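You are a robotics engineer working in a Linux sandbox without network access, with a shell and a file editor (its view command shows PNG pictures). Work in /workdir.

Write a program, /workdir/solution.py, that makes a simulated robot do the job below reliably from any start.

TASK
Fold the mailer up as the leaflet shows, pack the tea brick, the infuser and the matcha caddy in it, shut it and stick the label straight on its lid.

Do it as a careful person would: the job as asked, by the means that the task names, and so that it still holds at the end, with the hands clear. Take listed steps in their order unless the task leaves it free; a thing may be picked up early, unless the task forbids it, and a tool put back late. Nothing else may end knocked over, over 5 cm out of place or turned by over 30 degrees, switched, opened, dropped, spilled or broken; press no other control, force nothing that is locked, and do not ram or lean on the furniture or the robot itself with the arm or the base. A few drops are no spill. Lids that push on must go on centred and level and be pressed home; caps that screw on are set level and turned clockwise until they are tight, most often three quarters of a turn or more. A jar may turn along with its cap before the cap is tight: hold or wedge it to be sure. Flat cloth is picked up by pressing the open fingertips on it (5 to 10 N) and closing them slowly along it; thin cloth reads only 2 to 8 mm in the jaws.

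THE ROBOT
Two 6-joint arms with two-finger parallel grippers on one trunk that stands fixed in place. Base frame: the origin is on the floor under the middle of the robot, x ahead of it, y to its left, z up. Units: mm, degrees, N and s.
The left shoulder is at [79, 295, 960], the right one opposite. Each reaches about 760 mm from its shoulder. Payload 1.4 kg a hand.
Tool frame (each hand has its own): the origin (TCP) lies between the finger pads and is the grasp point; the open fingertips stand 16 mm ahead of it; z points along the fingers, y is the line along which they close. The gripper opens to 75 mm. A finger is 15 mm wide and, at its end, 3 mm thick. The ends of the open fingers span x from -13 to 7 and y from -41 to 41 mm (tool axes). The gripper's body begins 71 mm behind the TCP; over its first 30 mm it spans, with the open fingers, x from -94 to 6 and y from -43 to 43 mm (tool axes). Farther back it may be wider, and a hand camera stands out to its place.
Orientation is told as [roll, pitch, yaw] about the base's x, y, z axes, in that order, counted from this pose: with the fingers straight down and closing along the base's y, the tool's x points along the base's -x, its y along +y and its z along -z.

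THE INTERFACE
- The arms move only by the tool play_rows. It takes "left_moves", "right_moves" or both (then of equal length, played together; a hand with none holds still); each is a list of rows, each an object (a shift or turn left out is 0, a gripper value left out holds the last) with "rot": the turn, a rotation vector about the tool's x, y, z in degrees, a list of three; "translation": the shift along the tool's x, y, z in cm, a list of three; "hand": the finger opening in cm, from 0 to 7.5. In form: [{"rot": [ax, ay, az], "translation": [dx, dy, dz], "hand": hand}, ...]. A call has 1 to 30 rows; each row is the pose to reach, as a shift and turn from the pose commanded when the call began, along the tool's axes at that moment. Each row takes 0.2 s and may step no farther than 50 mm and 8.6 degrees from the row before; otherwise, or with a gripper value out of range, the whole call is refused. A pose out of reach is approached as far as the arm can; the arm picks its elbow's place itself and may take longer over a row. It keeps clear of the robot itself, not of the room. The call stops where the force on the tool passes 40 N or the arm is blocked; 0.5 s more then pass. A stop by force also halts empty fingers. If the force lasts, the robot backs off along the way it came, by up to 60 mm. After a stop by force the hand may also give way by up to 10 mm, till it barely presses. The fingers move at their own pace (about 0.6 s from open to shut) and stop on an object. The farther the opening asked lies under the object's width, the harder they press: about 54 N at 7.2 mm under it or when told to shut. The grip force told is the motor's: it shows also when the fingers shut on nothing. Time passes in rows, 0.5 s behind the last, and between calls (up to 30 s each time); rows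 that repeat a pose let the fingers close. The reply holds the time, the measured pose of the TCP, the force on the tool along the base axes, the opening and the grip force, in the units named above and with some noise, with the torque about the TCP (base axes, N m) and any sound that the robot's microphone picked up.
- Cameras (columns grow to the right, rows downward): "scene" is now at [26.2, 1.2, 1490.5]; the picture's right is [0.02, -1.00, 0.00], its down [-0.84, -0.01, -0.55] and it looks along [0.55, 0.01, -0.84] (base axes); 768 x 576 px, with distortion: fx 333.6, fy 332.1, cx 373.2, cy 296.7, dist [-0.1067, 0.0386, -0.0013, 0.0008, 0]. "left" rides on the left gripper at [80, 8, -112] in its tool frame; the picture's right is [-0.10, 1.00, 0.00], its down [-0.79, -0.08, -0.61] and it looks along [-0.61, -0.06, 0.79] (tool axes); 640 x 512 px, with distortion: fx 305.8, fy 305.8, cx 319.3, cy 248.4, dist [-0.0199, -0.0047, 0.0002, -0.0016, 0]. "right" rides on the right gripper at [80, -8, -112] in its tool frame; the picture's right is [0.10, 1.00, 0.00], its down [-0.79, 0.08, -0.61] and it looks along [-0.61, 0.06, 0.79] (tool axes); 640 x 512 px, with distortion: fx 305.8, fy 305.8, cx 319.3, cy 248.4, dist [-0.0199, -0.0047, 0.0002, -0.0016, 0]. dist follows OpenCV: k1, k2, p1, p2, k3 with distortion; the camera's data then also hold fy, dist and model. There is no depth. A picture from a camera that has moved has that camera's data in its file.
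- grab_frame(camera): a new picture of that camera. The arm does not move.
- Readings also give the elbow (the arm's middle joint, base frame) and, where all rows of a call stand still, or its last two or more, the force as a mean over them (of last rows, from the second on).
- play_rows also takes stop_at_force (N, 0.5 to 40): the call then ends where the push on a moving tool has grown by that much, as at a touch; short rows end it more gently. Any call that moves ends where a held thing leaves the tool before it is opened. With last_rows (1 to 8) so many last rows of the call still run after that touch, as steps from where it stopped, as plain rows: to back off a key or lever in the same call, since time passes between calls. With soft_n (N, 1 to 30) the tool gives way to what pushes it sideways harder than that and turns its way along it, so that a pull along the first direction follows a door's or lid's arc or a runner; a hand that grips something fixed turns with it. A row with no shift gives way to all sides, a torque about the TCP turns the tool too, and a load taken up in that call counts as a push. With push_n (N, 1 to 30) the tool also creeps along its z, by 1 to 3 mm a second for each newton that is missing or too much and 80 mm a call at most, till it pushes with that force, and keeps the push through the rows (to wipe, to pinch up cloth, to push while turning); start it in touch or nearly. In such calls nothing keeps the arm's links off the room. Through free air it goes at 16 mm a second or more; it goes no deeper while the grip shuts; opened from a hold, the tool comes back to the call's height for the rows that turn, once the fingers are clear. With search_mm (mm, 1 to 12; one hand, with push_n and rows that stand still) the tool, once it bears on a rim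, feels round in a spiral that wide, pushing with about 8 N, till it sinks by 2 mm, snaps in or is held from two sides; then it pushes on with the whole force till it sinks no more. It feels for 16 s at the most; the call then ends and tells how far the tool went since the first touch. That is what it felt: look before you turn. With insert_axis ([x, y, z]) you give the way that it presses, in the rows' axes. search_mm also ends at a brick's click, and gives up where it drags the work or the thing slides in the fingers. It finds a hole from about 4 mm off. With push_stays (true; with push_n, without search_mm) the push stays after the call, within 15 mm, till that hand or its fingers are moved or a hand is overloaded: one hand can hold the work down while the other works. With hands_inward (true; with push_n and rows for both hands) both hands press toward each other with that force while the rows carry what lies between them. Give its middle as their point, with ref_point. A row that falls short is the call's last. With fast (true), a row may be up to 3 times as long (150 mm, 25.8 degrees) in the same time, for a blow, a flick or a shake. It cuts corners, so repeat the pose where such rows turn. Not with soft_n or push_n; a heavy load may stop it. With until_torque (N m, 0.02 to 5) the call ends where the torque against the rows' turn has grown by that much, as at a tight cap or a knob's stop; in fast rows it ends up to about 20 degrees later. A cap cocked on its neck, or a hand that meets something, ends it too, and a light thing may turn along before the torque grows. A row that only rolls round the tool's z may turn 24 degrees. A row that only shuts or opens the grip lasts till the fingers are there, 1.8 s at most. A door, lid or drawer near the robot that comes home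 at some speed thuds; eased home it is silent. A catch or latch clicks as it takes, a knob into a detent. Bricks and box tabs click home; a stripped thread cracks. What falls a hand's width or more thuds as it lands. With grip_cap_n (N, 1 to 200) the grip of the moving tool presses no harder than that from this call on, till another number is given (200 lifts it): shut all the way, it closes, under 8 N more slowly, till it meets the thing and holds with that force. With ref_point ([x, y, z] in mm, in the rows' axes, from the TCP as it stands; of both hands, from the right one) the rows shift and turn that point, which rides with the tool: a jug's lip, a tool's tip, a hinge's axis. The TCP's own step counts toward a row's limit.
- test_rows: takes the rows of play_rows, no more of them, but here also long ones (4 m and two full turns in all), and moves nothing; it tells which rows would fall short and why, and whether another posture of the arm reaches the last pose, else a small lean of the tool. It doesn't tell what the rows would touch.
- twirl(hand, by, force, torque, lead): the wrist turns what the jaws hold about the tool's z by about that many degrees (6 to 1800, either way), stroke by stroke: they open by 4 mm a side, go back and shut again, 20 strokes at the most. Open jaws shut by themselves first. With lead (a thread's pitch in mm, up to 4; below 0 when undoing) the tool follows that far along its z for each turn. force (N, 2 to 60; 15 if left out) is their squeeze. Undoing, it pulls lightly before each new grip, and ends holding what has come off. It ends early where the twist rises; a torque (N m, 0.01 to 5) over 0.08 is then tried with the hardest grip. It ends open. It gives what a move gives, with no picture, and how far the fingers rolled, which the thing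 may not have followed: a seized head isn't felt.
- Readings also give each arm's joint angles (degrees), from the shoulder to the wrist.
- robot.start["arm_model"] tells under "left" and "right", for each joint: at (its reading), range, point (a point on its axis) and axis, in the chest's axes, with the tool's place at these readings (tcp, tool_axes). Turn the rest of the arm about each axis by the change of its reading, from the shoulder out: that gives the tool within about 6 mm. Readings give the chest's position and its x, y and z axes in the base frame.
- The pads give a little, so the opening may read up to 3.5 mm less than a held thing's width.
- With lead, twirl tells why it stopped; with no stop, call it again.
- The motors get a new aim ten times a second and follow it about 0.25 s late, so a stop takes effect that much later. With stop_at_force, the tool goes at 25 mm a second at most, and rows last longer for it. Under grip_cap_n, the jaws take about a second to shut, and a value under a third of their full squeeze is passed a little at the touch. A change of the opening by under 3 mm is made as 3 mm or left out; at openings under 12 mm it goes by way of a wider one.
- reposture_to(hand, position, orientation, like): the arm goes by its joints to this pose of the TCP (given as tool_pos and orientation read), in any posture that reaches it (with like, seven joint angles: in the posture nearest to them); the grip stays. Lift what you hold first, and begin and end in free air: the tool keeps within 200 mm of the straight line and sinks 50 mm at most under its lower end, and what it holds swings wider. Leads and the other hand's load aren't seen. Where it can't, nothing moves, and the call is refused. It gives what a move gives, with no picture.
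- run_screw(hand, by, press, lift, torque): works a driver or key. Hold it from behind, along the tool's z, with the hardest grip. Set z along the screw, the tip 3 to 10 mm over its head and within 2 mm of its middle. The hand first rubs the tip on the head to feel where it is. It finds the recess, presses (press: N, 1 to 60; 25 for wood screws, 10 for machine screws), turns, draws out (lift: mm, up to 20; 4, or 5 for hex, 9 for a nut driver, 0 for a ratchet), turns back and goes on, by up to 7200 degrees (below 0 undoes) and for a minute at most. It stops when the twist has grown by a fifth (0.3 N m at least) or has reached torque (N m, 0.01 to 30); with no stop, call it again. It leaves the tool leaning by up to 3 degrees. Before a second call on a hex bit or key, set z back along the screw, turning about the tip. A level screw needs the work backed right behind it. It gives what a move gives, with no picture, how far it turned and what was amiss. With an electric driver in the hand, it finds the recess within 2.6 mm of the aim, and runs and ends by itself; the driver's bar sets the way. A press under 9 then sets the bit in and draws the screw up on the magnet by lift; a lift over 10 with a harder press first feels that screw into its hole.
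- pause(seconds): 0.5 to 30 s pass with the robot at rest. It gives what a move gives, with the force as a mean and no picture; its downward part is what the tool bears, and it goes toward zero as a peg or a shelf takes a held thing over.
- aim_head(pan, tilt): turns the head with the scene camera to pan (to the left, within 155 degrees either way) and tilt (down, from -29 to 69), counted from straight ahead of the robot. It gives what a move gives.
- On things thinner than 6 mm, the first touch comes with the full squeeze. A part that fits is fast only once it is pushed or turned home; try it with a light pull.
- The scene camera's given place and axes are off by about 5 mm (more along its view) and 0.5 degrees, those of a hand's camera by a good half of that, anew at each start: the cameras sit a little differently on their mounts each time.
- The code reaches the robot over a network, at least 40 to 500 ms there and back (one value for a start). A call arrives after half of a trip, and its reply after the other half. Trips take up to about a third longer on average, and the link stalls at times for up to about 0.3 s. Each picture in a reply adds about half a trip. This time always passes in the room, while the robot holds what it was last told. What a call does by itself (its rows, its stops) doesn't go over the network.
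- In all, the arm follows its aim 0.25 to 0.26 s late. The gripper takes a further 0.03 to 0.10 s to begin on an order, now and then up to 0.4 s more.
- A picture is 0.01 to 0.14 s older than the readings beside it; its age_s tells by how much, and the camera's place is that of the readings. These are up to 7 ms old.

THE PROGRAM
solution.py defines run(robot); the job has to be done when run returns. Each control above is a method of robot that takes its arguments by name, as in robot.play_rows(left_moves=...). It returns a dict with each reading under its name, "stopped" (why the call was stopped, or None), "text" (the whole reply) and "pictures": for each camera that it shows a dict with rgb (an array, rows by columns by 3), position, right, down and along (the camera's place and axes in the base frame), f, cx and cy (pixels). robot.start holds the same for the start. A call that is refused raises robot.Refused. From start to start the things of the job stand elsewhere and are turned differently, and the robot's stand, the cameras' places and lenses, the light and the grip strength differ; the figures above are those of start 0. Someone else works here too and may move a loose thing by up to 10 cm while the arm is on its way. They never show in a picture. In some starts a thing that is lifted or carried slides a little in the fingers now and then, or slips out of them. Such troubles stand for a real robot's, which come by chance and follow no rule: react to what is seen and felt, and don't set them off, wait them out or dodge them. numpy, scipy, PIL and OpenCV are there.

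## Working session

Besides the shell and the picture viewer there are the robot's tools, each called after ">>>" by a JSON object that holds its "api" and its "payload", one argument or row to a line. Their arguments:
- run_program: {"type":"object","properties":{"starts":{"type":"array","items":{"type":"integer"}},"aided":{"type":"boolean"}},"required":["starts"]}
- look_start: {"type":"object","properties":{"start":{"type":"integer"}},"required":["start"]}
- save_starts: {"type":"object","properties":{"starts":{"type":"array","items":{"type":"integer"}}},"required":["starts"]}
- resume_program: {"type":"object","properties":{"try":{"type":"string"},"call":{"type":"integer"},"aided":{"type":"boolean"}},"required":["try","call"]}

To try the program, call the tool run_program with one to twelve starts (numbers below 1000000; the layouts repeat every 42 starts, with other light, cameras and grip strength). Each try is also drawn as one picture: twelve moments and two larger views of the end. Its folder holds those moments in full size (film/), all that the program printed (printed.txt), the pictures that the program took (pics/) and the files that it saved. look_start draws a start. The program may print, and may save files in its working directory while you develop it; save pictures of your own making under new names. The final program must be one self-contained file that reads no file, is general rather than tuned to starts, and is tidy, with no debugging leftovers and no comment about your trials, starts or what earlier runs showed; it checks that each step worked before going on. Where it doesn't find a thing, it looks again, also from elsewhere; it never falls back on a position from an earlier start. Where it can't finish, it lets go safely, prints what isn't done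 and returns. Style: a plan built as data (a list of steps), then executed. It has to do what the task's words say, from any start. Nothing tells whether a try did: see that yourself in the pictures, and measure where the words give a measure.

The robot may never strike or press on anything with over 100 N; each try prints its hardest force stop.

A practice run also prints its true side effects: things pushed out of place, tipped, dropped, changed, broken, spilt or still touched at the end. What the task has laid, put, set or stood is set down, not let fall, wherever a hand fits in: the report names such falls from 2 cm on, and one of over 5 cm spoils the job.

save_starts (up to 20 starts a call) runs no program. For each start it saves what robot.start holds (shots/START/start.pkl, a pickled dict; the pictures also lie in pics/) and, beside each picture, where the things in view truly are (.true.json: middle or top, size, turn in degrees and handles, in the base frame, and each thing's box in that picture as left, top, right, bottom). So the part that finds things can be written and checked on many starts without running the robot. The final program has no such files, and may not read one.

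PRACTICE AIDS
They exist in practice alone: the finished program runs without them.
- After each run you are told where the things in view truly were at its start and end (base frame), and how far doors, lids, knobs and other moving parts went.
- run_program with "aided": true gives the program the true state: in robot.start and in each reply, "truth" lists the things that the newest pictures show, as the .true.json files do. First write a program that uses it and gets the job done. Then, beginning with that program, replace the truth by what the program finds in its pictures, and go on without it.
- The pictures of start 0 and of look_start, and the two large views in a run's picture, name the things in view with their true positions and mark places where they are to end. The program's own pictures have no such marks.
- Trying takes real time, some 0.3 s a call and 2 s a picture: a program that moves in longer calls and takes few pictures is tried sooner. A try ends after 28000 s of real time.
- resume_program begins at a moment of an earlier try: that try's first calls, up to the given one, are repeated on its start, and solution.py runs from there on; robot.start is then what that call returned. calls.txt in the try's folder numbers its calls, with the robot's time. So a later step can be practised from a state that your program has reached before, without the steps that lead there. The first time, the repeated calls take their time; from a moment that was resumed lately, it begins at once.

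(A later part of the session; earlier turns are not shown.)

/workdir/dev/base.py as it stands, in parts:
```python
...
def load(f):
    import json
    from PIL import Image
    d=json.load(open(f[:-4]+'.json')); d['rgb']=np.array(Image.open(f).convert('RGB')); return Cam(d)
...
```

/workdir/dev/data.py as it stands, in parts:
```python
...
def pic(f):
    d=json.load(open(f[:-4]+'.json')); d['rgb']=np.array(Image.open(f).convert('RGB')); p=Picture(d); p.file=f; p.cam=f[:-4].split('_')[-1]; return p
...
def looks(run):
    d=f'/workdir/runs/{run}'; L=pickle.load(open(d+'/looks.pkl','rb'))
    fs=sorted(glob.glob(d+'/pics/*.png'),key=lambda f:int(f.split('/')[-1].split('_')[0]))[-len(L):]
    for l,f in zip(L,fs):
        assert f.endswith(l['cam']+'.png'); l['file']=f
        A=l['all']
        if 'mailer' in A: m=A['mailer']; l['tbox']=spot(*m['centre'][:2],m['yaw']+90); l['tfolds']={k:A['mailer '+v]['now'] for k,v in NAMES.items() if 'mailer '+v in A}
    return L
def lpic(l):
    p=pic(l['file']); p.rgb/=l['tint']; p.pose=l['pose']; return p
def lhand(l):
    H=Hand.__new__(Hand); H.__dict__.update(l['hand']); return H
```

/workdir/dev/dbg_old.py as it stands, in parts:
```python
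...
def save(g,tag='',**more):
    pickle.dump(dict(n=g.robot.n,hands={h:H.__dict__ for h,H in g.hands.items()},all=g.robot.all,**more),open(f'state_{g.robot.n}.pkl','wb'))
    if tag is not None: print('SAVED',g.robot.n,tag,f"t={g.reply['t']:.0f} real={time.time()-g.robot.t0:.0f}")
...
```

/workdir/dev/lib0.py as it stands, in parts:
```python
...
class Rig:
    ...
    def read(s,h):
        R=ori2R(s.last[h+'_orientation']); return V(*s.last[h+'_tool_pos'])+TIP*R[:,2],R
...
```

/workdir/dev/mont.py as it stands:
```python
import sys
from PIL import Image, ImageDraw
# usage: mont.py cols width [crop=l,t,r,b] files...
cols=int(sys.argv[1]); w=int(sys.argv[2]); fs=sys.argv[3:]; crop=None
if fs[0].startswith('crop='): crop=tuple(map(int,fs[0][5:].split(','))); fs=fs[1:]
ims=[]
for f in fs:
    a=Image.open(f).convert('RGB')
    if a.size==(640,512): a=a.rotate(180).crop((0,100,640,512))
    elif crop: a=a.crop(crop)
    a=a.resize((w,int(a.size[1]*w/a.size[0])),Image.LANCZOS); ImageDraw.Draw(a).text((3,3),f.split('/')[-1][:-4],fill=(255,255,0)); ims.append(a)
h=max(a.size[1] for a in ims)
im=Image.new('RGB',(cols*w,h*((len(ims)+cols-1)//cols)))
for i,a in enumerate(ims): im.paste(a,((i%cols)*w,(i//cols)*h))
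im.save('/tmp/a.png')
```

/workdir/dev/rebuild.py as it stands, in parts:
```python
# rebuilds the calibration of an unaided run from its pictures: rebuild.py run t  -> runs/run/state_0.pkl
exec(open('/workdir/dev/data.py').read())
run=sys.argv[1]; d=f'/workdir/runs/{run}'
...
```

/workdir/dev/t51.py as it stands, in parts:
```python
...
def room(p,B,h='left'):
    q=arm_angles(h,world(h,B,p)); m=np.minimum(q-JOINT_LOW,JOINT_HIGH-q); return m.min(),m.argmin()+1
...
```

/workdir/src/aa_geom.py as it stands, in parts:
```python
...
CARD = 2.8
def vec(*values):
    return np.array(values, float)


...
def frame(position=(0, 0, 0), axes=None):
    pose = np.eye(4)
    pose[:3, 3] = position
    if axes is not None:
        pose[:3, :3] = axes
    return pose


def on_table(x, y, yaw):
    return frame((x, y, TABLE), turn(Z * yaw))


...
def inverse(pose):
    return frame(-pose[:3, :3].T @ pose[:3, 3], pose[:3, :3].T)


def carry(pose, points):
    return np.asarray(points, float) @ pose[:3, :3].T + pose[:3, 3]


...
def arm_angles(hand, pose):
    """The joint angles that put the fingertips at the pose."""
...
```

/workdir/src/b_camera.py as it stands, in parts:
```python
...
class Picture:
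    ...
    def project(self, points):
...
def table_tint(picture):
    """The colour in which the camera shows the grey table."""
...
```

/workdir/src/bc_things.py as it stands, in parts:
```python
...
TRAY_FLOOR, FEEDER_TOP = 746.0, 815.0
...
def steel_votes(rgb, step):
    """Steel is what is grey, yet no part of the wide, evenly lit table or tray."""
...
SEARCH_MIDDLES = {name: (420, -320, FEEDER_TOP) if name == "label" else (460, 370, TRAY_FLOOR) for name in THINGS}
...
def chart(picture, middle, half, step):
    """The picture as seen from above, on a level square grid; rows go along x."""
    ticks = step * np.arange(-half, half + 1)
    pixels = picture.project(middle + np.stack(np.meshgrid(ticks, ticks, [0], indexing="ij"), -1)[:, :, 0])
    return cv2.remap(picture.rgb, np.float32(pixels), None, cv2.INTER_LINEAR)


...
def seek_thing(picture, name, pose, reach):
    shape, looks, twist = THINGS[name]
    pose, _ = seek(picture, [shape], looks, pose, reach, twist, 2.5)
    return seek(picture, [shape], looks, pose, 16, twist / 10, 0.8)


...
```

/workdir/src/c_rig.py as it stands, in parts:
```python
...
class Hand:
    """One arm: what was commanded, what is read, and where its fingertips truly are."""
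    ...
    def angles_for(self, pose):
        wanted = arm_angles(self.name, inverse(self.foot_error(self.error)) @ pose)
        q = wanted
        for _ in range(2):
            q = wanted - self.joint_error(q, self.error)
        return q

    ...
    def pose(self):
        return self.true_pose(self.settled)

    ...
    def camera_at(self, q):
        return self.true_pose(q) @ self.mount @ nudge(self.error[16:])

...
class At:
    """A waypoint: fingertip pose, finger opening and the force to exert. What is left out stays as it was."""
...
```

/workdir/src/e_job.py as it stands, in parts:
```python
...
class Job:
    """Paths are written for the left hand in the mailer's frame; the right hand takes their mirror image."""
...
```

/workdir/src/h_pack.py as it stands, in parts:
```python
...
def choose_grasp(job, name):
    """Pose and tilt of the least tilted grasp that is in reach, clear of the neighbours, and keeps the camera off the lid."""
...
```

View /tmp/a.png

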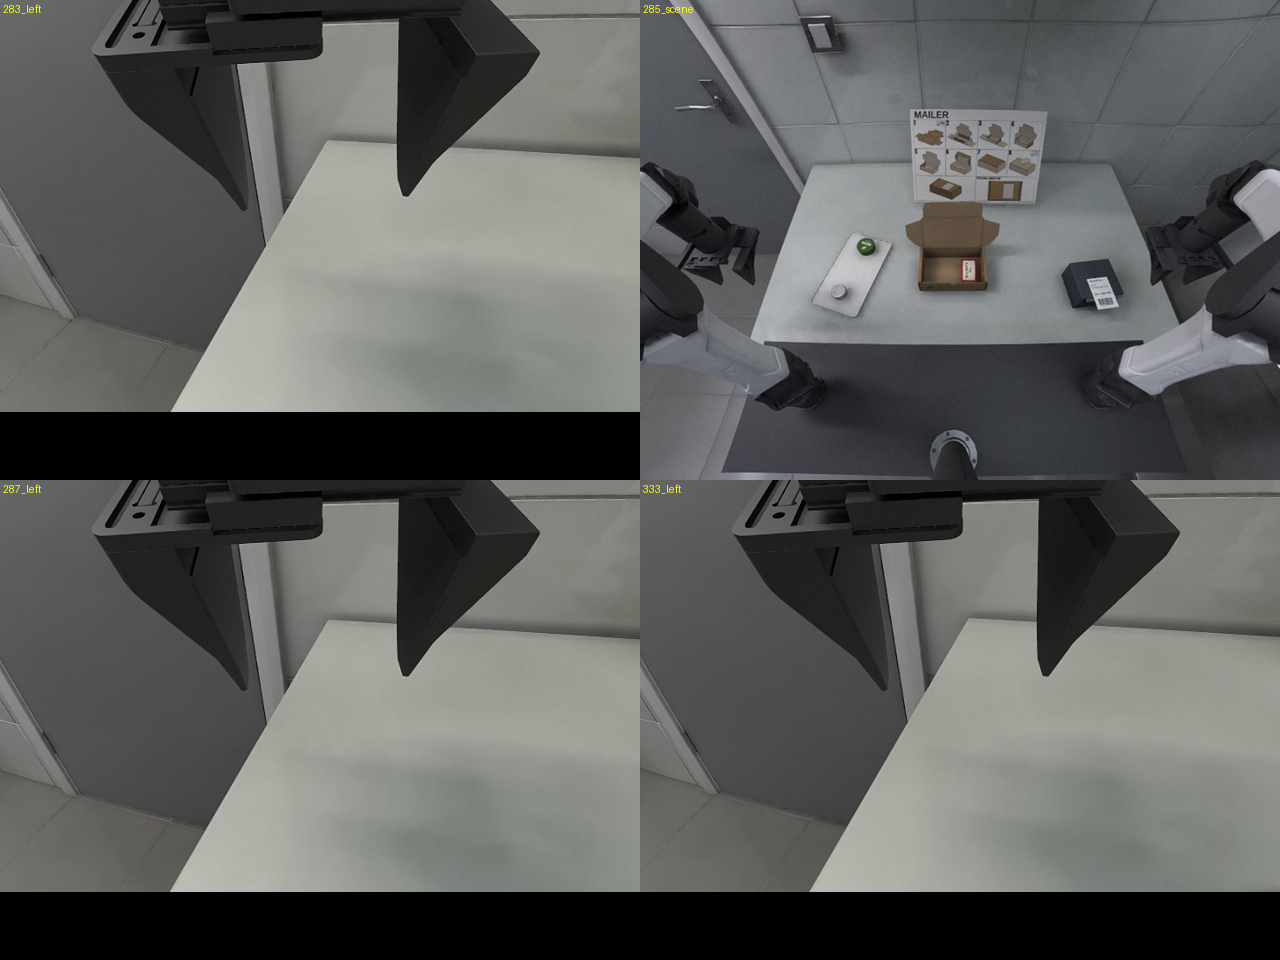

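```bash
cd /workdir && cat dev/all.py; cat > dev/t60.py <<'EOF'
exec(open('/workdir/dev/data.py').read())
d='/workdir/runs/114_start129/pics/'
fs=sorted(glob.glob(d+'*scene.png'),key=lambda f:int(f.split('/')[-1].split('_')[0]))
tint=table_tint(pic(fs[1]))
for f in fs[1:6]+[f for f in fs if 235<int(f.split('/')[-1].split('_')[0])<295]:
    p=pic(f); p.rgb/=tint
    print(f.split('/')[-1],[(r,q[:2,3].round().tolist(),round(s,2)) for r in (150,230,330) for q,s in [seek_thing(p,'infuser',frame(SEARCH_MIDDLES['infuser']),r)]])
p=pic(d+'285_scene.png'); p.rgb/=tint
c=chart(p,vec(460,370,757),150,2.5); v=steel_votes(c,2.5)
Image.fromarray(np.uint8(np.clip(np.hstack([c,np.repeat((v[...,None]+1)*127,3,2)]),0,255))[::-1,::-1]).resize((1204,602)).save('/tmp/a.png')
EOF
python3 dev/t60.py; grep -n "grab_frame" runs/114_start129/calls.txt | sed -n '95,125p' | cut -c1-90
```

```text
import glob,pickle,sys,json
for f in sorted(glob.glob('/workdir/src/*.py'))+['/workdir/dev/model.py']: exec(compile(open(f).read(),f,'exec'))
np.set_printoptions(precision=1,suppress=True,linewidth=170)
003_scene.png [(150, [324.0, 296.0], 0.51), (230, [324.0, 296.0], 0.51), (330, [324.0, 296.0], 0.51)]
007_scene.png [(150, [325.0, 296.0], 0.48), (230, [327.0, 298.0], 0.48), (330, [171.0, 444.0], 0.51)]
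009_scene.png [(150, [322.0, 294.0], 0.46), (230, [322.0, 294.0], 0.46), (330, [326.0, 297.0], 0.47)]
011_scene.png [(150, [327.0, 298.0], 0.49), (230, [327.0, 298.0], 0.49), (330, [169.0, 443.0], 0.52)]
013_scene.png [(150, [326.0, 298.0], 0.5), (230, [326.0, 298.0], 0.5), (330, [326.0, 298.0], 0.5)]
239_scene.png [(150, [322.0, 296.0], 0.5), (230, [322.0, 296.0], 0.5), (330, [167.0, 443.0], 0.5)]
243_scene.png [(150, [327.0, 298.0], 0.53), (230, [327.0, 298.0], 0.53), (330, [327.0, 298.0], 0.53)]
247_scene.png [(150, [324.0, 296.0], 0.51), (230, [324.0, 296.0], 0.51), (330, [167.0, 441.0], 0.5)]
255_scene.png [(150, [327.0, 292.0], 0.54), (230, [327.0, 292.0], 0.54), (330, [327.0, 292.0], 0.54)]
258_scene.png [(150, [327.0, 292.0], 0.54), (230, [327.0, 292.0], 0.54), (330, [327.0, 292.0], 0.54)]
262_scene.png [(150, [324.0, 296.0], 0.52), (230, [324.0, 296.0], 0.52), (330, [171.0, 443.0], 0.51)]
266_scene.png [(150, [325.0, 297.0], 0.51), (230, [325.0, 297.0], 0.51), (330, [325.0, 297.0], 0.51)]
270_scene.png [(150, [323.0, 294.0], 0.5), (230, [323.0, 294.0], 0.5), (330, [323.0, 294.0], 0.5)]
278_scene.png [(150, [327.0, 290.0], 0.56), (230, [327.0, 290.0], 0.56), (330, [327.0, 290.0], 0.56)]
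281_scene.png [(150, [328.0, 292.0], 0.54), (230, [328.0, 292.0], 0.55), (330, [328.0, 292.0], 0.54)]
285_scene.png [(150, [324.0, 296.0], 0.5), (230, [324.0, 296.0], 0.5), (330, [324.0, 296.0], 0.5)]
289_scene.png [(150, [327.0, 298.0], 0.54), (230, [327.0, 298.0], 0.54), (330, [327.0, 298.0], 0.54)]
293_scene.png [(150, [323.0, 295.0], 0.51), (230, [323.0, 295.0], 0.51), (330, [323.0, 295.0], 0.51)]
259:259 511.5 s grab_frame
261:261 514.2 s grab_frame
263:263 516.8 s grab_frame
271:271 526.9 s grab_frame
272:272 527.1 s grab_frame
273:273 527.4 s grab_frame
274:274 528.1 s grab_frame
276:276 532.0 s grab_frame
278:278 535.3 s grab_frame
280:280 538.0 s grab_frame
282:282 540.6 s grab_frame
284:284 543.3 s grab_frame
286:286 545.8 s grab_frame
294:294 556.1 s grab_frame
295:295 556.3 s grab_frame
296:296 556.5 s grab_frame
297:297 557.6 s grab_frame
299:299 561.6 s grab_frame
301:301 564.9 s grab_frame
303:303 567.6 s grab_frame
305:305 570.1 s grab_frame
307:307 572.8 s grab_frame
309:309 575.3 s grab_frame
317:317 585.4 s grab_frame
318:318 585.6 s grab_frame
319:319 585.8 s grab_frame
320:320 586.5 s grab_frame
```

View /tmp/a.png

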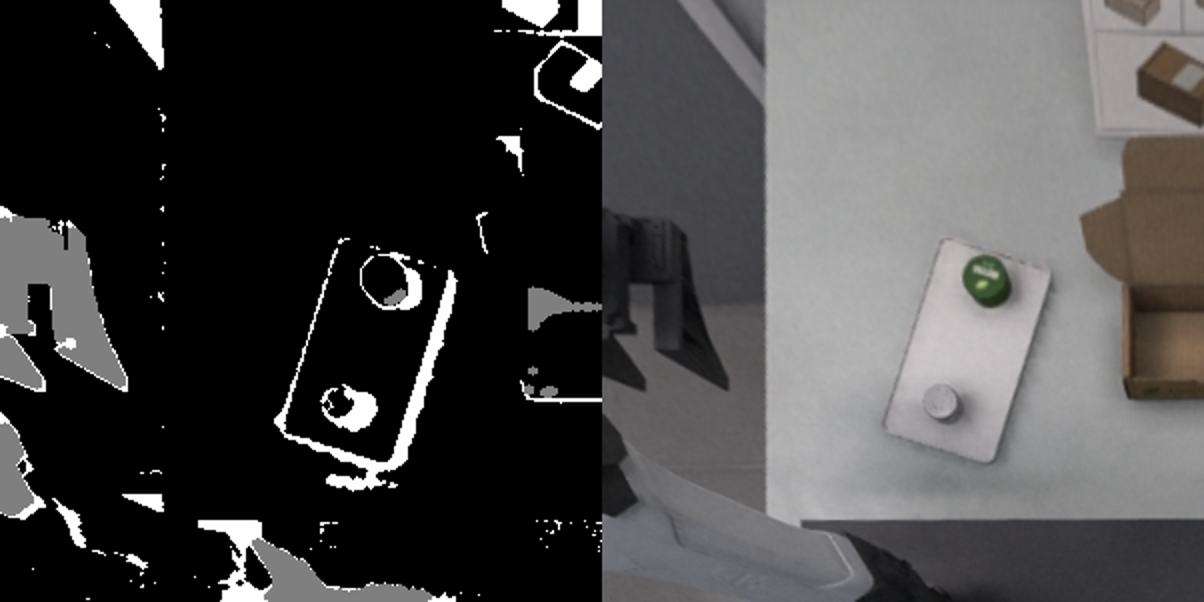

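```bash
cd /workdir && grep -h "seek infuser" runs/1[01][0-9]_*/log.txt | awk '$6 !~ /,14,/ {print $4,$5}' | sort | tr '\n' ';'; echo; grep -h "seek infuser" runs/1[01][0-9]_*/log.txt | awk '$6 ~ /,14,/ {print $4}' | sort | tr '\n' ' '; P=runs/114_start129/pics; python3 dev/mont.py 2 640 $P/260_left.png $P/264_left.png
```

```text
0.11 d(92,45,0);0.21 d(-170,-475,0);0.21 d(-237,-372,0);0.54 d(-10,2,0);0.54 d(-2,4,0);0.56 d(-4,4,0);0.56 d(-7,4,0);0.56 d(-8,3,0);0.57 d(-7,-9,0);0.57 d(-7,3,0);0.57 d(-7,4,0);0.57 d(-8,6,0);0.58 d(-3,3,0);0.59 d(-3,-1,0);0.59 d(-4,0,0);0.60 d(-4,4,0);0.61 d(-1,0,0);0.61 d(-2,2,0);0.61 d(-3,1,0);0.61 d(-3,2,0);0.61 d(-6,2,0);0.61 d(-7,4,0);0.62 d(-1,0,0);0.62 d(-1,2,0);0.62 d(-2,-1,0);0.62 d(-4,2,0);0.62 d(-5,5,0);0.63 d(-2,1,0);0.63 d(-4,-7,0);0.63 d(-6,0,0);0.63 d(-6,2,0);0.64 d(-3,0,0);0.64 d(-4,3,0);0.64 d(0,0,0);0.65 d(-1,0,0);0.65 d(-2,0,0);0.66 d(-1,2,0);0.66 d(-2,-1,0);0.67 d(-1,4,0);0.67 d(0,-1,0);0.68 d(-1,0,0);0.68 d(-3,2,0);0.68 d(-4,0,0);0.68 d(-4,2,0);0.68 d(0,-1,0);0.68 d(0,-6,0);0.69 d(-1,-4,0);0.69 d(-1,0,0);0.69 d(-3,1,0);0.70 d(-1,1,0);0.70 d(-2,0,0);0.70 d(-3,1,0);0.71 d(-2,1,0);0.71 d(-5,3,0);0.71 d(0,-1,0);0.72 d(-3,0,0);0.73 d(-2,-1,0);0.73 d(-3,-2,0);0.73 d(-4,0,0);0.73 d(0,-1,0);0.73 d(1,-2,0);0.74 d(0,0,0);0.75 d(-4,0,0);
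0.57 0.62 0.65 0.65 0.65 0.65 0.66 0.66 0.66 0.66 0.67 0.67 0.67 0.67 0.67 0.68 0.68 0.68 0.68 0.68 0.68 0.68 0.68 0.68 0.69 0.69 0.69 0.69 0.69 0.69 0.69 0.69 0.69 0.70 0.70 0.70 0.70 0.70 0.70 0.70 0.70 0.70 0.70 0.70 0.71 0.71 0.71 0.71 0.71 0.71 0.71 0.71 0.72 0.72 0.72 0.72 0.72 0.73 0.74 
```

View /tmp/a.png

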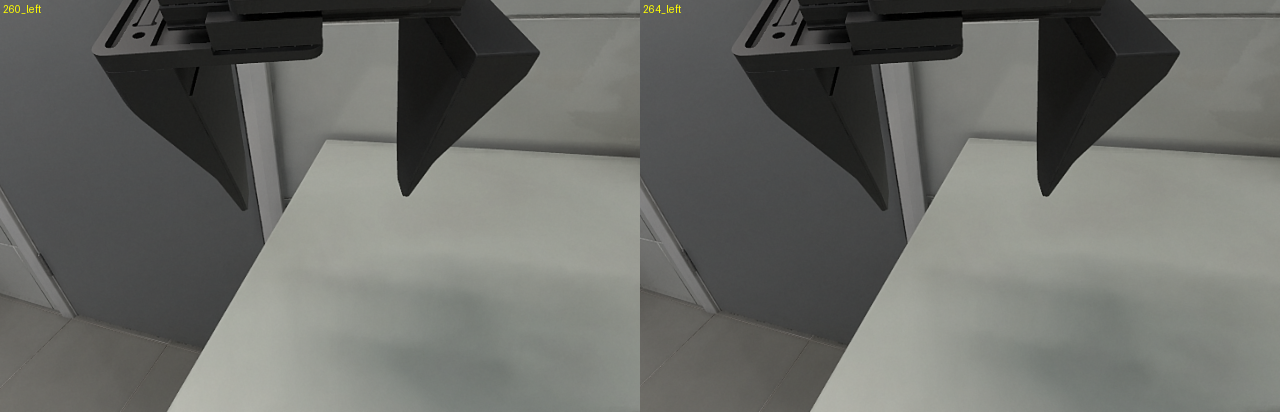

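```bash
cd /workdir && cat > dev/t61.py <<'EOF'
exec(open('/workdir/dev/data.py').read())
D=[]
for d in sorted(glob.glob('/workdir/runs/*')):
    run=d.split('/')[-1]
    if not run[:3].isdigit() or int(run[:3])<95 or not os.path.exists(d+'/looks.pkl'): continue
    try: L=looks(run)
    except Exception as e: print(run,'skip',type(e).__name__); continue
    seen=set()
    for l in L:
        t=l['T'].get('infuser')
        if not t or 'tbox' not in l or t.get('tilt',0)>5: continue
        by=l['by']
        kind='close' if by.endswith('find') and l['cam']=='left' else 'survey' if 'survey' in by and 'search_thing' in by else 'wide' if 'search_thing' in by else 'packed' if by.endswith('is_packed') else None
        if not kind or (kind=='survey' and kind in seen): continue
        seen.add(kind)
        W=l['box']@inverse(l['tbox'])
        if np.linalg.norm(W[:2,3]-(np.eye(3)-W[:3,:3])[:2]@l['tbox'][:3,3])>20: continue
        D.append(dict(kind=kind,run=run,file=l['file'],pose=l['pose'],tint=l['tint'],box=l['box'],at=carry(W,t['centre']),inbox=carry(inverse(l['tbox']),t['centre'])))
pickle.dump(D,open('/workdir/dev/inf.pkl','wb'))
import collections; print(collections.Counter(d['kind'] for d in D))
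def crop(d,step,half):
    p=lpic(d); return np.uint8(np.clip(chart(p,d['at']+11.5*Z,half,step),0,255))[::-1,::-1]
def central(d):
    p=lpic(d); return np.abs(p.project(d['at'])-(320,330)).max()<90
rows=[]
for kind in ('close','close','survey','survey','packed'):
    S=[d for d in D if d['kind']==kind and (kind!='packed' or abs(d['inbox'][1])<70) and (kind!='close' or central(d))]
    S=[S[i] for i in np.random.default_rng(len(rows)).permutation(len(S))[:8]]
    rows.append(np.hstack([crop(d,0.7,70) for d in S]))
Image.fromarray(np.vstack(rows)).save('/tmp/a.png')
EOF
python3 dev/t61.py
```

```text
Counter({'close': 240, 'packed': 217, 'survey': 24, 'wide': 10})Traceback (most recent call last):
  File "/workdir/dev/t61.py", line 29, in <module>
    rows.append(np.hstack([crop(d,0.7,70) for d in S]))
                ~~~~~~~~~^^^^^^^^^^^^^^^^^^^^^^^^^^^^^
    return _nx.concatenate(arrs, 1, dtype=dtype, casting=casting)
           ~~~~~~~~~~~~~~~^^^^^^^^^^^^^^^^^^^^^^^^^^^^^^^^^^^^^^^
ValueError: need at least one array to concatenate
```

View /tmp/a.png

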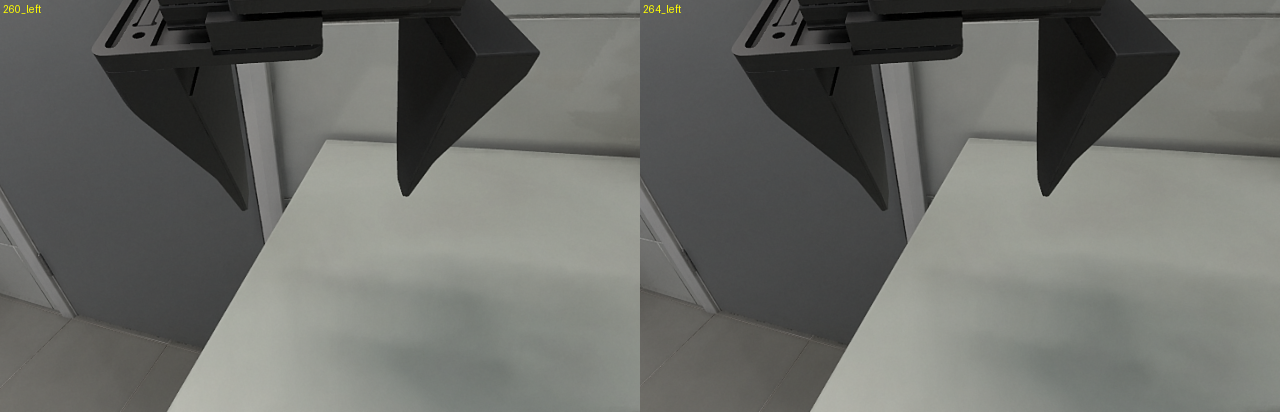

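```bash
cd /workdir && cat > dev/t61.py <<'EOF'
exec(open('/workdir/dev/data.py').read())
D=[]
for d in sorted(glob.glob('/workdir/runs/*')):
    run=d.split('/')[-1]
    if not run[:3].isdigit() or int(run[:3])<85 or not os.path.exists(d+'/looks.pkl'): continue
    try: L=looks(run)
    except Exception as e: print(run,'skip',type(e).__name__); continue
    seen=set()
    for l in L:
        t=l['T'].get('infuser')
        if not t or 'tbox' not in l or t.get('tilt',0)>5: continue
        by=l['by']
        kind='close' if by.endswith('find') and l['cam']=='left' else None if l['cam']!='scene' else 'survey' if 'calibrate' in by else 'wide' if 'search_thing' in by and 'survey' not in by else 'packed' if by.endswith('is_packed') else None
        if not kind or (kind=='survey' and kind in seen): continue
        seen.add(kind)
        W=l['box']@inverse(l['tbox']); at=carry(W,t['centre']); inbox=carry(inverse(l['tbox']),t['centre'])
        if np.linalg.norm(at-t['centre'])>25: continue
        if kind=='close' and np.linalg.norm((lhand(l).pose[:3,3]-at)[:2])>35: kind='aside'
        if kind=='packed' and abs(inbox[1])>75: kind='unpacked'
        D.append(dict(kind=kind,run=run,file=l['file'],pose=l['pose'],tint=l['tint'],box=l['box'],at=at,inbox=inbox))
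pickle.dump(D,open('/workdir/dev/inf.pkl','wb'))
import collections; print(collections.Counter(d['kind'] for d in D))
def crop(d,step,half):
    p=lpic(d); return np.uint8(np.clip(chart(p,d['at']+11.5*Z,half,step),0,255))[::-1,::-1]
rows=[]
for kind in ('close','close','survey','survey','packed'):
    S=[d for d in D if d['kind']==kind]
    S=[S[i] for i in np.random.default_rng(len(rows)).permutation(len(S))[:8]]
    rows.append(np.hstack([crop(d,0.7,70) for d in S]))
Image.fromarray(np.vstack(rows)).save('/tmp/a.png')
EOF
python3 dev/t61.py
```

```text
Counter({'aside': 180, 'packed': 148, 'survey': 86, 'unpacked': 85, 'close': 76, 'wide': 10})
```

View /tmp/a.png

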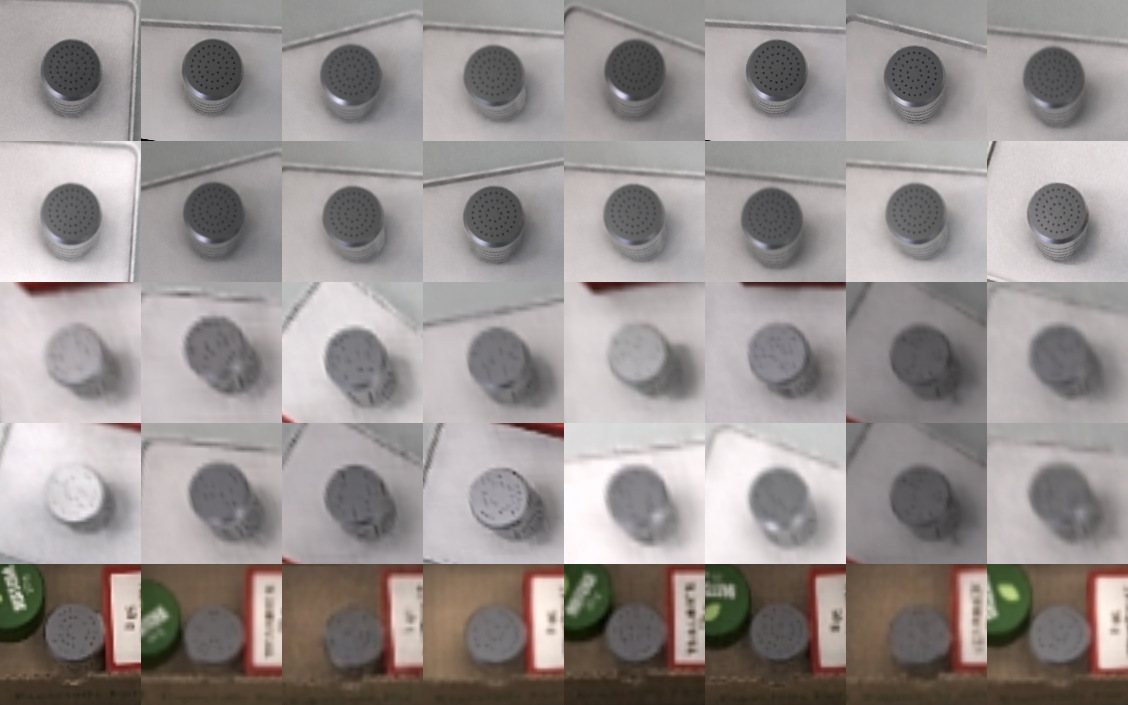

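```bash
cd /workdir && cat > dev/t62.py <<'EOF'
exec(open('/workdir/dev/data.py').read())
from multiprocessing import Pool
cv2.setNumThreads(1)
D=pickle.load(open('/workdir/dev/inf.pkl','rb'))
for f in glob.glob('/workdir/runs/114_start129/pics/*scene.png'):
    n=int(f.split('/')[-1].split('_')[0])
    if n in (7,9,11,258,262,266,285):
        p=pic(f); D.append(dict(kind='wide',run='129',file=f,pose=p.pose,tint=table_tint(p),at=vec(328,322,757),box=None))
def rim(picture,pose,reach,R,eps,blur,step=1.0,colour=1):
    half=int(R/step)+4; spare=int(reach/step)
    rgb=cv2.GaussianBlur(chart(picture,carry(pose,23*Z),half+spare,step),(0,0),blur/step)
    a,b=np.gradient(np.log(rgb+20),step,axis=(0,1)); g=a+1j*b
    field=(g*g).mean(2)/((abs(g)**2).mean(2)+eps**2)
    t=step*np.arange(-half,half+1); n=t[:,None]+1j*t+1e-6
    w=np.exp(-(abs(n)-R)**2/2); st=w/w.sum()*(n/abs(n))**2
    inside=(abs(n)<R-3)*1.0
    col=np.ptp(rgb,axis=2)>0.2*rgb.mean(2)+5
    m=cv2.matchTemplate(np.float32(np.dstack([field.real,field.imag,col])),np.float32(np.dstack([st.real,st.imag,-colour*inside/inside.sum()])),cv2.TM_CCORR)
    _,s,_,(c,r)=cv2.minMaxLoc(m)
    cv2.circle(m,(c,r),int(28/step),-1,-1)
    return frame(step*vec(r-spare,c-spare,0))@pose,s,m.max()
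def one(a):
    d,par=a; p=lpic(d); k=d['kind']
    if k in('close','aside'): pose,reach=frame((*d['at'][:2]+(8,-9),TRAY_FLOOR)),50
    elif k in('survey','wide'): pose,reach=frame(SEARCH_MIDDLES['infuser']),330
    else: pose,reach=d['box']@frame(CARD*Z),70
    q,s,s2=rim(p,pose,reach,*par); return np.linalg.norm(q[:2,3]-d['at'][:2]),s,s2
if __name__=='__main__':
  with Pool() as P:
    for par in eval(sys.argv[1]):
        print(par)
        for k in ('close','survey','wide','packed','unpacked'):
            S=[d for d in D if d['kind']==k]; r=np.array(P.map(one,[(d,par) for d in S]))
            print(f'  {k:9} err',np.percentile(r[:,0],(50,95,100)),'score',100*np.percentile(r[:,1],(0,5,50,100)),'second',100*np.percentile(r[:,2],(50,100)),'margin',round(100*(r[:,1]-r[:,2]).min()))
EOF
nproc; time python3 dev/t62.py "[(21.5,0.01,1.2),(21.5,0.02,1.2),(21.5,0.005,1.2),(22.5,0.01,1.2),(20.5,0.01,1.2)]"
```

```text
2
(21.5, 0.01, 1.2)
  close     err [2.2 5.9 7.3] score [79.4 81.5 85.8 88.5] second [37.7 47. ] margin 38
  survey    err [ 4.9  9.6 87.4] score [51.9 59.6 70.8 78.9] second [45.8 52.7] margin 1
  wide      err [  7.1 384.4 436.6] score [36.6 36.7 70.8 74.8] second [40.1 51.9] margin 0
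  packed    err [2.  3.4 4.4] score [61.3 65.8 74.6 88.7] second [43.3 55.8] margin 17
  unpacked  err [398.3 471.4 519. ] score [-32.  -22.4  43.   52.2] second [28.  46.7] margin 1
(21.5, 0.02, 1.2)
  close     err [2.2 5.9 6.7] score [73.7 75.4 80.9 84.2] second [34.1 41.1] margin 35
  survey    err [ 4.9 10.1 87.4] score [46.6 50.  64.7 73.5] second [43.2 50.7] margin 1
  wide      err [  6.5 478.5 646.3] score [32.1 32.4 60.3 67.6] second [35.6 48.1] margin 1
  packed    err [2.  3.6 4.4] score [48.7 55.2 65.7 82.6] second [40.8 52.3] margin 8
  unpacked  err [396.7 475.1 519. ] score [-35.9 -28.8  40.2  47.4] second [26.5 45. ] margin 0
(21.5, 0.005, 1.2)
  close     err [2.2 5.9 7.3] score [81.5 83.8 87.6 91. ] second [39.1 51.9] margin 39
  survey    err [ 4.9  9.  11.2] score [61.5 64.3 73.9 82. ] second [48.5 60. ] margin 6
  wide      err [  7.1 484.4 680.9] score [38.6 38.7 75.  78. ] second [44.7 54.3] margin 1
  packed    err [2.  3.5 4.4] score [65.6 70.3 78.5 90.8] second [43.9 57.5] margin 21
  unpacked  err [398.3 471.4 519. ] score [-28.4 -18.1  44.2  54.6] second [28.3 46.4] margin 2
(22.5, 0.01, 1.2)
  close     err [2.  5.6 6.7] score [73.5 76.2 80.8 84.1] second [35.6 44.5] margin 29
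  survey    err [ 5.1 11.8 87.3] score [50.4 53.8 68.7 77.3] second [43.5 50.8] margin 1
  wide      err [  7.3 683.4 689.6] score [35.7 38.2 60.7 68.2] second [40.  50.2] margin 1
  packed    err [2.1 3.7 5.9] score [48.1 53.9 63.9 77.6] second [38.1 51.6] margin 9
  unpacked  err [396.5 471.6 519. ] score [-29.3 -21.5  37.9  46.2] second [24.2 45.3] margin 0
(20.5, 0.01, 1.2)
  close     err [3.  6.4 7.6] score [76.8 77.4 83.6 88.6] second [38.6 49.3] margin 36
  survey    err [ 3.1  7.3 89.5] score [52.3 61.7 70.9 82.8] second [48.5 54.6] margin 2
  wide      err [  5.  623.  651.2] score [37.3 37.9 73.1 81.6] second [44.4 49.2] margin 0
  packed    err [2.1 3.2 3.8] score [63.6 69.3 80.5 92.9] second [46.9 56.9] margin 16
  unpacked  err [398.  475.3 519.4] score [-25.9 -22.5  46.3  56.6] second [31.8 47.6] margin 4
real	1m17.550s
user	2m17.012s
sys	0m11.494s
```

```bash
cd /workdir && sed -i "s/^def rim(/D=[d for d in D if d['kind']!='wide' or d['at'][1]>120]\ndef rim(/; s/for k in ('close','survey','wide','packed','unpacked')/for k in ('close','survey','wide','packed')/" dev/t62.py && time python3 dev/t62.py "[(21.2,0.005,1.2),(21.2,0.003,1.2),(21.2,0.005,1.8),(21.2,0.003,1.8),(21.2,0.005,0.8)]"
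```

```text
(21.2, 0.005, 1.2)
  close     err [3.  6.1 7.6] score [81.2 83.6 87.4 91.3] second [40. 53.] margin 38
  survey    err [ 4.2  8.1 11.2] score [61.5 64.5 74.6 83.9] second [49.  60.4] margin 4
  wide      err [5.  8.7 9.1] score [62.7 63.1 76.4 78.3] second [45.5 53.4] margin 10
  packed    err [2.  3.6 4.4] score [66.9 72.2 80.6 92.4] second [45.3 57.8] margin 21
(21.2, 0.003, 1.2)
  close     err [3.  6.3 7.6] score [81.9 84.1 87.8 92. ] second [41.  55.6] margin 36
  survey    err [ 4.1  8.1 11.2] score [63.6 66.9 75.2 85.5] second [51.1 63.8] margin 1
  wide      err [5.  8.7 9.1] score [62.9 64.5 76.9 79.6] second [50.8 57.6] margin 5
  packed    err [2.  3.6 4.4] score [68.2 73.4 81.6 92.9] second [45.4 58.5] margin 22
(21.2, 0.005, 1.8)
  close     err [2.9 6.4 8.1] score [75.4 81.2 86.8 91.5] second [39.2 53.2] margin 33
  survey    err [ 4.9  9.  19. ] score [57.9 61.7 73.1 81.4] second [50.3 64.3] margin 0
  wide      err [5.8 8.7 8.7] score [59.7 60.9 73.5 75.5] second [46.8 56.1] margin 4
  packed    err [2.  3.5 4.1] score [68.5 74.3 81.7 92.8] second [45.5 59. ] margin 23
(21.2, 0.003, 1.8)
  close     err [3.  6.7 8.1] score [75.9 81.8 87.4 92.3] second [40.5 56. ] margin 33
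  survey    err [ 4.9 10.2 31.2] score [60.3 64.6 74.4 83. ] second [53.2 66.1] margin 2
  wide      err [ 5.8 19.  33.4] score [62.3 62.6 75.  76.7] second [47.4 58.3] margin 4
  packed    err [2.  3.5 4.1] score [70.1 75.7 82.9 93.3] second [45.6 59.7] margin 24
(21.2, 0.005, 0.8)
  close     err [2.5 6.1 7.6] score [81.2 82.  86.3 90.2] second [40.3 51. ] margin 38
  survey    err [ 4.4  8.1 11.2] score [62.4 65.2 74.5 84.2] second [48.3 57.4] margin 7
  wide      err [5.  8.7 9.1] score [63.3 63.6 76.1 78.5] second [45.3 51.6] margin 13
  packed    err [2.  3.5 4.4] score [64.1 70.1 78.8 92. ] second [44.7 57.2] margin 19
real	1m8.860s
user	2m3.332s
sys	0m9.016s
```

```bash
cd /workdir && cp -r src /tmp/src114 && (python3 dev/rebuild.py 114_start109 0 | tail -4 & python3 dev/rebuild.py 114_start106 0 | tail -4; wait); sed -n '246,300p' runs/114_start109/calls.txt | cut -c1-150 | tr '\n' ';'; P=runs/114_start109/pics; python3 dev/mont.py 3 426 $P/286_left.png $P/310_left.png $P/334_left.png $P/338_left.png $P/362_left.png $P/386_left.png
```

```text
calibrate the left arm True
calibrate the right arm True
left [ -0.5  -0.3   0.2  -2.7   1.4   0.9   0.1   0.    0.3   0.8 -11.2   1.3   0.1   0.2  -0.9  -0.    1.6  -2.6   0.8  -0.3   0.2   0.1] [2.1 1.3 1.7 2.  1.7 1.2 0.9 0.9]
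right [ 0.2  0.1  0.6  0.6 -1.3 -2.6  0.   0.   0.3  0.8  2.1  8.1 -3.1  0.2 -1.   0.   1.5 -1.   2.  -0.3  0.1  0.1] [1.8 3.  1.3 2.9 1.7 1.7 3.3 1.6]
calibrate the left arm True
calibrate the right arm True
left [ 0.3  0.4  0.4  4.3  0.1  1.2  0.   0.   0.4  0.9 22.  -8.9 -2.8  0.2 -1.2  0.  -1.4 -1.9  6.7 -0.1 -0.1  0.4] [2.1 2.4 1.6 3.2 1.7 1.6 1.2 3.8]
right [ 0.3 -0.1  0.9  0.4  0.2 -1.3  0.   0.   0.3  0.9 12.  -5.5 -2.7  0.1 -1.1  0.  -1.  -1.4  0.7 -0.   0.   0.3] [2.4 2.9 1.4 2.8 2.4 1.6 3.  1.8]
246 527.2 s play_rows;247 528.6 s play_rows;248 531.1 s play_rows;249 534.3 s play_rows;250 534.5 s grab_frame;251 534.8 s grab_frame;252 535.1 s grab_frame;253 536.1 s grab_frame;254 539.8 s play_rows;255 540.0 s grab_frame;256 542.4 s play_rows;257 543.5 s play_rows;258 544.5 s play_rows;259 545.6 s play_rows;260 546.5 s play_rows;261 547.4 s play_rows;262 548.5 s play_rows;263 549.4 s play_rows;264 550.4 s play_rows;265 551.5 s play_rows;266 552.4 s play_rows;267 553.3 s play_rows;268 554.2 s play_rows;269 555.1 s play_rows;270 556.0 s play_rows;271 557.0 s play_rows;272 557.9 s play_rows;273 561.6 s play_rows;274 561.8 s grab_frame;275 562.1 s grab_frame;276 562.5 s grab_frame;277 563.4 s grab_frame;278 567.0 s play_rows;279 567.2 s grab_frame;280 569.5 s play_rows;281 570.6 s play_rows;282 571.6 s play_rows;283 572.7 s play_rows;284 573.6 s play_rows;285 574.5 s play_rows;286 575.6 s play_rows;287 576.5 s play_rows;288 577.5 s play_rows;289 578.6 s play_rows;290 579.5 s play_rows;291 580.4 s play_rows;292 581.3 s play_rows;293 582.2 s play_rows;294 583.2 s play_rows;295 584.1 s play_rows;296 585.0 s play_rows;297 588.7 s play_rows;298 588.9 s grab_frame;299 589.2 s grab_frame;300 589.6 s grab_frame;
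```

View /tmp/a.png

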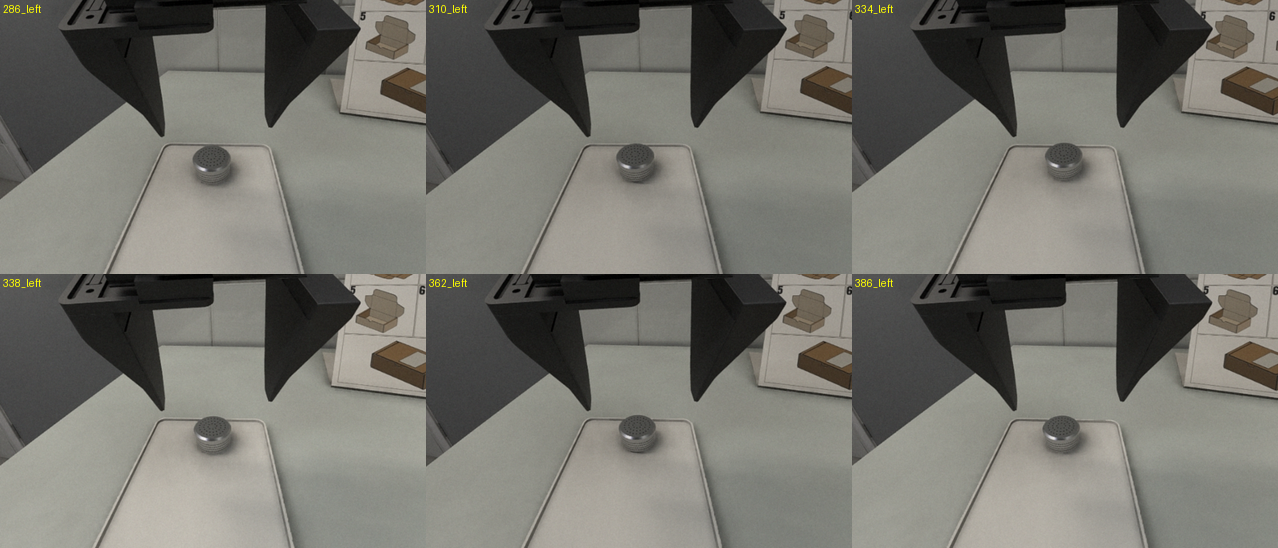

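```bash
cd /workdir && cat > dev/t63.py <<'EOF'
import sys; sys.argv=['x','[]']
exec(open('/workdir/dev/t62.py').read().split("if __name__")[0])
def load(run):
    S=pickle.load(open(f'/workdir/runs/{run}/state_0.pkl','rb')); H=Hand.__new__(Hand); H.__dict__.update(S['hands']['left']); return S,H
def hp(run,n,S,H):
    p=pic(f'/workdir/runs/{run}/pics/{n}_left.png'); p.rgb/=S['rig']['tints']['left']; p.pose=H.camera_at(arm_angles('left',p.pose@inverse(H.mount))); return p
run='114_start109'; S,H=load(run); print('box',S['job']['box'][:2,3],{k:v[:2,3].round() for k,v in S['job']['places'].items()})
for n in (286,310,334,338,362,386):
    p=hp(run,n,S,H); pose=frame((626,477,TRAY_FLOOR))
    q,s=seek_thing(p,'infuser',pose,50); r,s1,s2=rim(p,pose,50,21.2,0.005,1.0)
    print(n,'old',q[:2,3],round(s,2),'rim',r[:2,3],round(s1,2),round(s2,2))
for n in (284,308,332,408):
    p=pic(f'/workdir/runs/{run}/pics/{n}_scene.png'); p.rgb/=S['rig']['tints']['scene']; p.pose=p.pose@S['rig']['head_error']
    r,s1,s2=rim(p,frame(SEARCH_MIDDLES['infuser']),330,21.2,0.005,1.0); print(n,'scene rim',r[:2,3],round(s1,2),round(s2,2))
EOF
python3 dev/t63.py; sed -n '265,345p' runs/114_start106/calls.txt | cut -c1-150 | sed 's/ s play_rows//; s/grab_frame/G/' | tr '\n' ';'; ls runs/114_start106/pics | grep left.png | tr '\n' ' '
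```

```text
box [438.6  99. ] {'tea brick': array([542., 462.]), 'infuser': array([622., 475.]), 'matcha caddy': array([460., 458.]), 'label': array([ 505., -210.])}
286 old [609.5 465.9] 0.5 rim [621. 480.] 0.77 0.43
310 old [614.4 461.5] 0.52 rim [626. 476.] 0.76 0.44
334 old [617.  466.9] 0.49 rim [631. 468.] 0.76 0.46
338 old [635.4 466. ] 0.52 rim [632. 465.] 0.75 0.47
362 old [619.4 464.6] 0.53 rim [632. 471.] 0.75 0.42
386 old [620.3 465.5] 0.5 rim [633. 473.] 0.74 0.44
284 scene rim [636. 415.] 0.55 0.55
308 scene rim [414. 488.] 0.53 0.52
332 scene rim [420. 489.] 0.51 0.47
408 scene rim [525. 493.] 0.51 0.5
265 540.7;266 543.1;267 544.5;268 544.7 s G;269 544.9 s G;270 545.0 s G;271 545.9 s G;272 549.2;273 549.4 s G;274 551.7;275 552.5;276 553.4;277 554.2;278 555.0;279 555.9;280 556.7;281 557.6;282 558.4;283 559.2;284 560.1;285 561.0;286 561.8;287 562.7;288 563.5;289 564.3;290 567.6;291 567.7 s G;292 567.9 s G;293 568.1 s G;294 568.7 s G;295 572.0;296 572.2 s G;297 574.4;298 575.3 s reposture_to;299 576.1 s reposture_to;300 577.0;301 577.8;302 578.6;303 579.5;304 580.3;305 581.1;306 582.0;307 582.8;308 583.6;309 584.5;310 585.3;311 586.1;312 587.0;313 587.8;314 588.6;315 591.9;316 592.0 s G;317 592.2 s G;318 592.4 s G;319 593.0 s G;320 596.3;321 596.5 s G;322 598.7;323 600.2;324 601.5;325 601.6 s G;326 601.8 s G;327 607.6;328 610.0;329 611.1;330 613.5;331 615.1;332 615.3 s G;333 615.5 s G;334 615.7 s G;335 616.4 s G;336 620.6;337 622.3;338 622.4 s G;339 622.6 s G;340 626.4;341 633.1;342 634.1;343 636.5;344 638.4;345 639.4;000_left.png 004_left.png 036_left.png 038_left.png 041_left.png 043_left.png 046_left.png 048_left.png 051_left.png 053_left.png 098_left.png 102_left.png 112_left.png 138_left.png 157_left.png 179_left.png 199_left.png 205_left.png 215_left.png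 231_left.png 262_left.png 273_left.png 276_left.png 288_left.png 292_left.png 304_left.png 308_left.png 327_left.png 331_left.png 352_left.png 356_left.png 368_left.png 389_left.png 394_left.png 407_left.png 412_left.png 421_left.png 430_left.png 443_left.png 450_left.png 462_left.png 482_left.png 
```

```bash
cd /workdir && cat > dev/t64.py <<'EOF'
exec(open('/workdir/dev/t63.py').read().split("run='114_start109'")[0])
run='114_start106'; S,H=load(run); print('box',S['job']['box'][:2,3],{k:v[:2,3].round() for k,v in S['job']['places'].items()})
for n in (308,331,356):
    p=hp(run,n,S,H); q,s=seek_thing(p,'matcha caddy',S['job']['places']['matcha caddy'],50); print(n,q[:2,3],round(s,2))
    class J:
        hands={'left':H}; box=on_table(432,32,0); places={}; local=Job.local
        def find(s,*a): return q
    g,t=choose_grasp(J(),'matcha caddy'); print('  grasp',g[:3,3],'z',g[:3,2]*100,'y',g[:3,1]*100,'tilt',t,'room',H.room(At(g)),H.room(At(frame(45*Z)@g)),H.angles_for(g))
EOF
python3 dev/t64.py; grep -n "JOINT_LOW\|JOINT_HIGH" src/aa_geom.py; sed -n '/pack matcha/,/fold_wing/p' runs/109_start22/log.txt | cut -c1-150; grep -E "^[0-9]+ pack" runs/109_start22/trace.txt | tail -14 | cut -c1-120; P=runs/114_start106/pics; python3 dev/mont.py 3 426 $P/308_left.png $P/331_left.png $P/356_left.png
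```

```text
box [438.   57.6] {'tea brick': array([614., 373.]), 'infuser': array([530., 357.]), 'matcha caddy': array([692., 374.]), 'label': array([ 553., -247.])}
308 [693.2 379.9] 0.89
  grasp [694.8 380.2 754.1] z [ 55.1   9.7 -82.9] y [-17.4  98.5   0. ] tilt 9.0 room 24.46883141639838 20.28649801452601 [ 7.8 70.1 46.5 24.4  1.  -2.9]
331 [701.6 381.6] 0.88
  grasp [703.2 381.9 754.1] z [ 55.1   9.7 -82.9] y [-17.4  98.5   0. ] tilt 9.0 room 17.085364079244847 11.591832023925825 [ 7.8 73.8 39.1 28.1  0.9 -2.8]
356 [703.2 381.6] 0.89
  grasp [704.8 381.9 754.1] z [ 55.1   9.7 -82.9] y [-17.4  98.5   0. ] tilt 9.0 room 15.480287092072707 9.546022296063356 [ 7.8 74.6 37.5 28.9  1.  -2.8]
95:JOINT_LOW = vec(-140, -88, 22, -88, -88, -118)
96:JOINT_HIGH = vec(140, 118, 175, 88, 88, 118)
[230] t=489 pack matcha caddy
  232 seek matcha caddy 0.88 d(-3,2,0) at(278,350,17,5,0)
  237 sight (70,90) (423,33,2) d(-6,11,0) l=-14 lw=6? lo=90? ro=90 
  245 sight (70,95,92) (424,31,1) d(-7,8,0) l=-14 lw=7 lo=89 ro=91 
  246 seek matcha caddy 0.74 d(0,1,0) at(22,40,14,0,0)
[246] t=514 fold_wing right
218 pack l(100,346,11)d(-1,0,-3)F(1,0,2)g43
219 pack l(100,346,48)d(-1,0,-1)F(1,1,-2)g43
222 pack l(-9,11,78)d(0,1,-3)F(-7,3,0)g43
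223 pack l(-14,-2,9)d(1,1,-1)F(1,0,2)g43
224 pack l(-14,-2,9)d(0,1,-2)F(-2,2,1)g50
225 pack l(-36,97,110)d(-1,0,-1)F(5,-2,0)g50
231 pack>find l(184,338,105)d(0,-1,-1)F(-8,-1,-1)g74
233 pack l(279,353,17)d(2,0,2)F(-2,-1,2)g74
234 pack l(279,353,13)d(1,0,-1)F(3,0,2)g54
235 pack l(275,353,42)d(-2,0,-8)F(-4,0,-3)g54
238 pack l(4,44,82)d(-2,2,-3)F(-4,3,-1)g54
239 pack l(22,39,18)d(2,2,0)F(0,0,2)g54
240 pack l(20,39,16)d(1,1,-2)F(-1,2,1)g61
241 pack l(-1,136,118)d(0,-1,0)F(3,-2,0)g61
```

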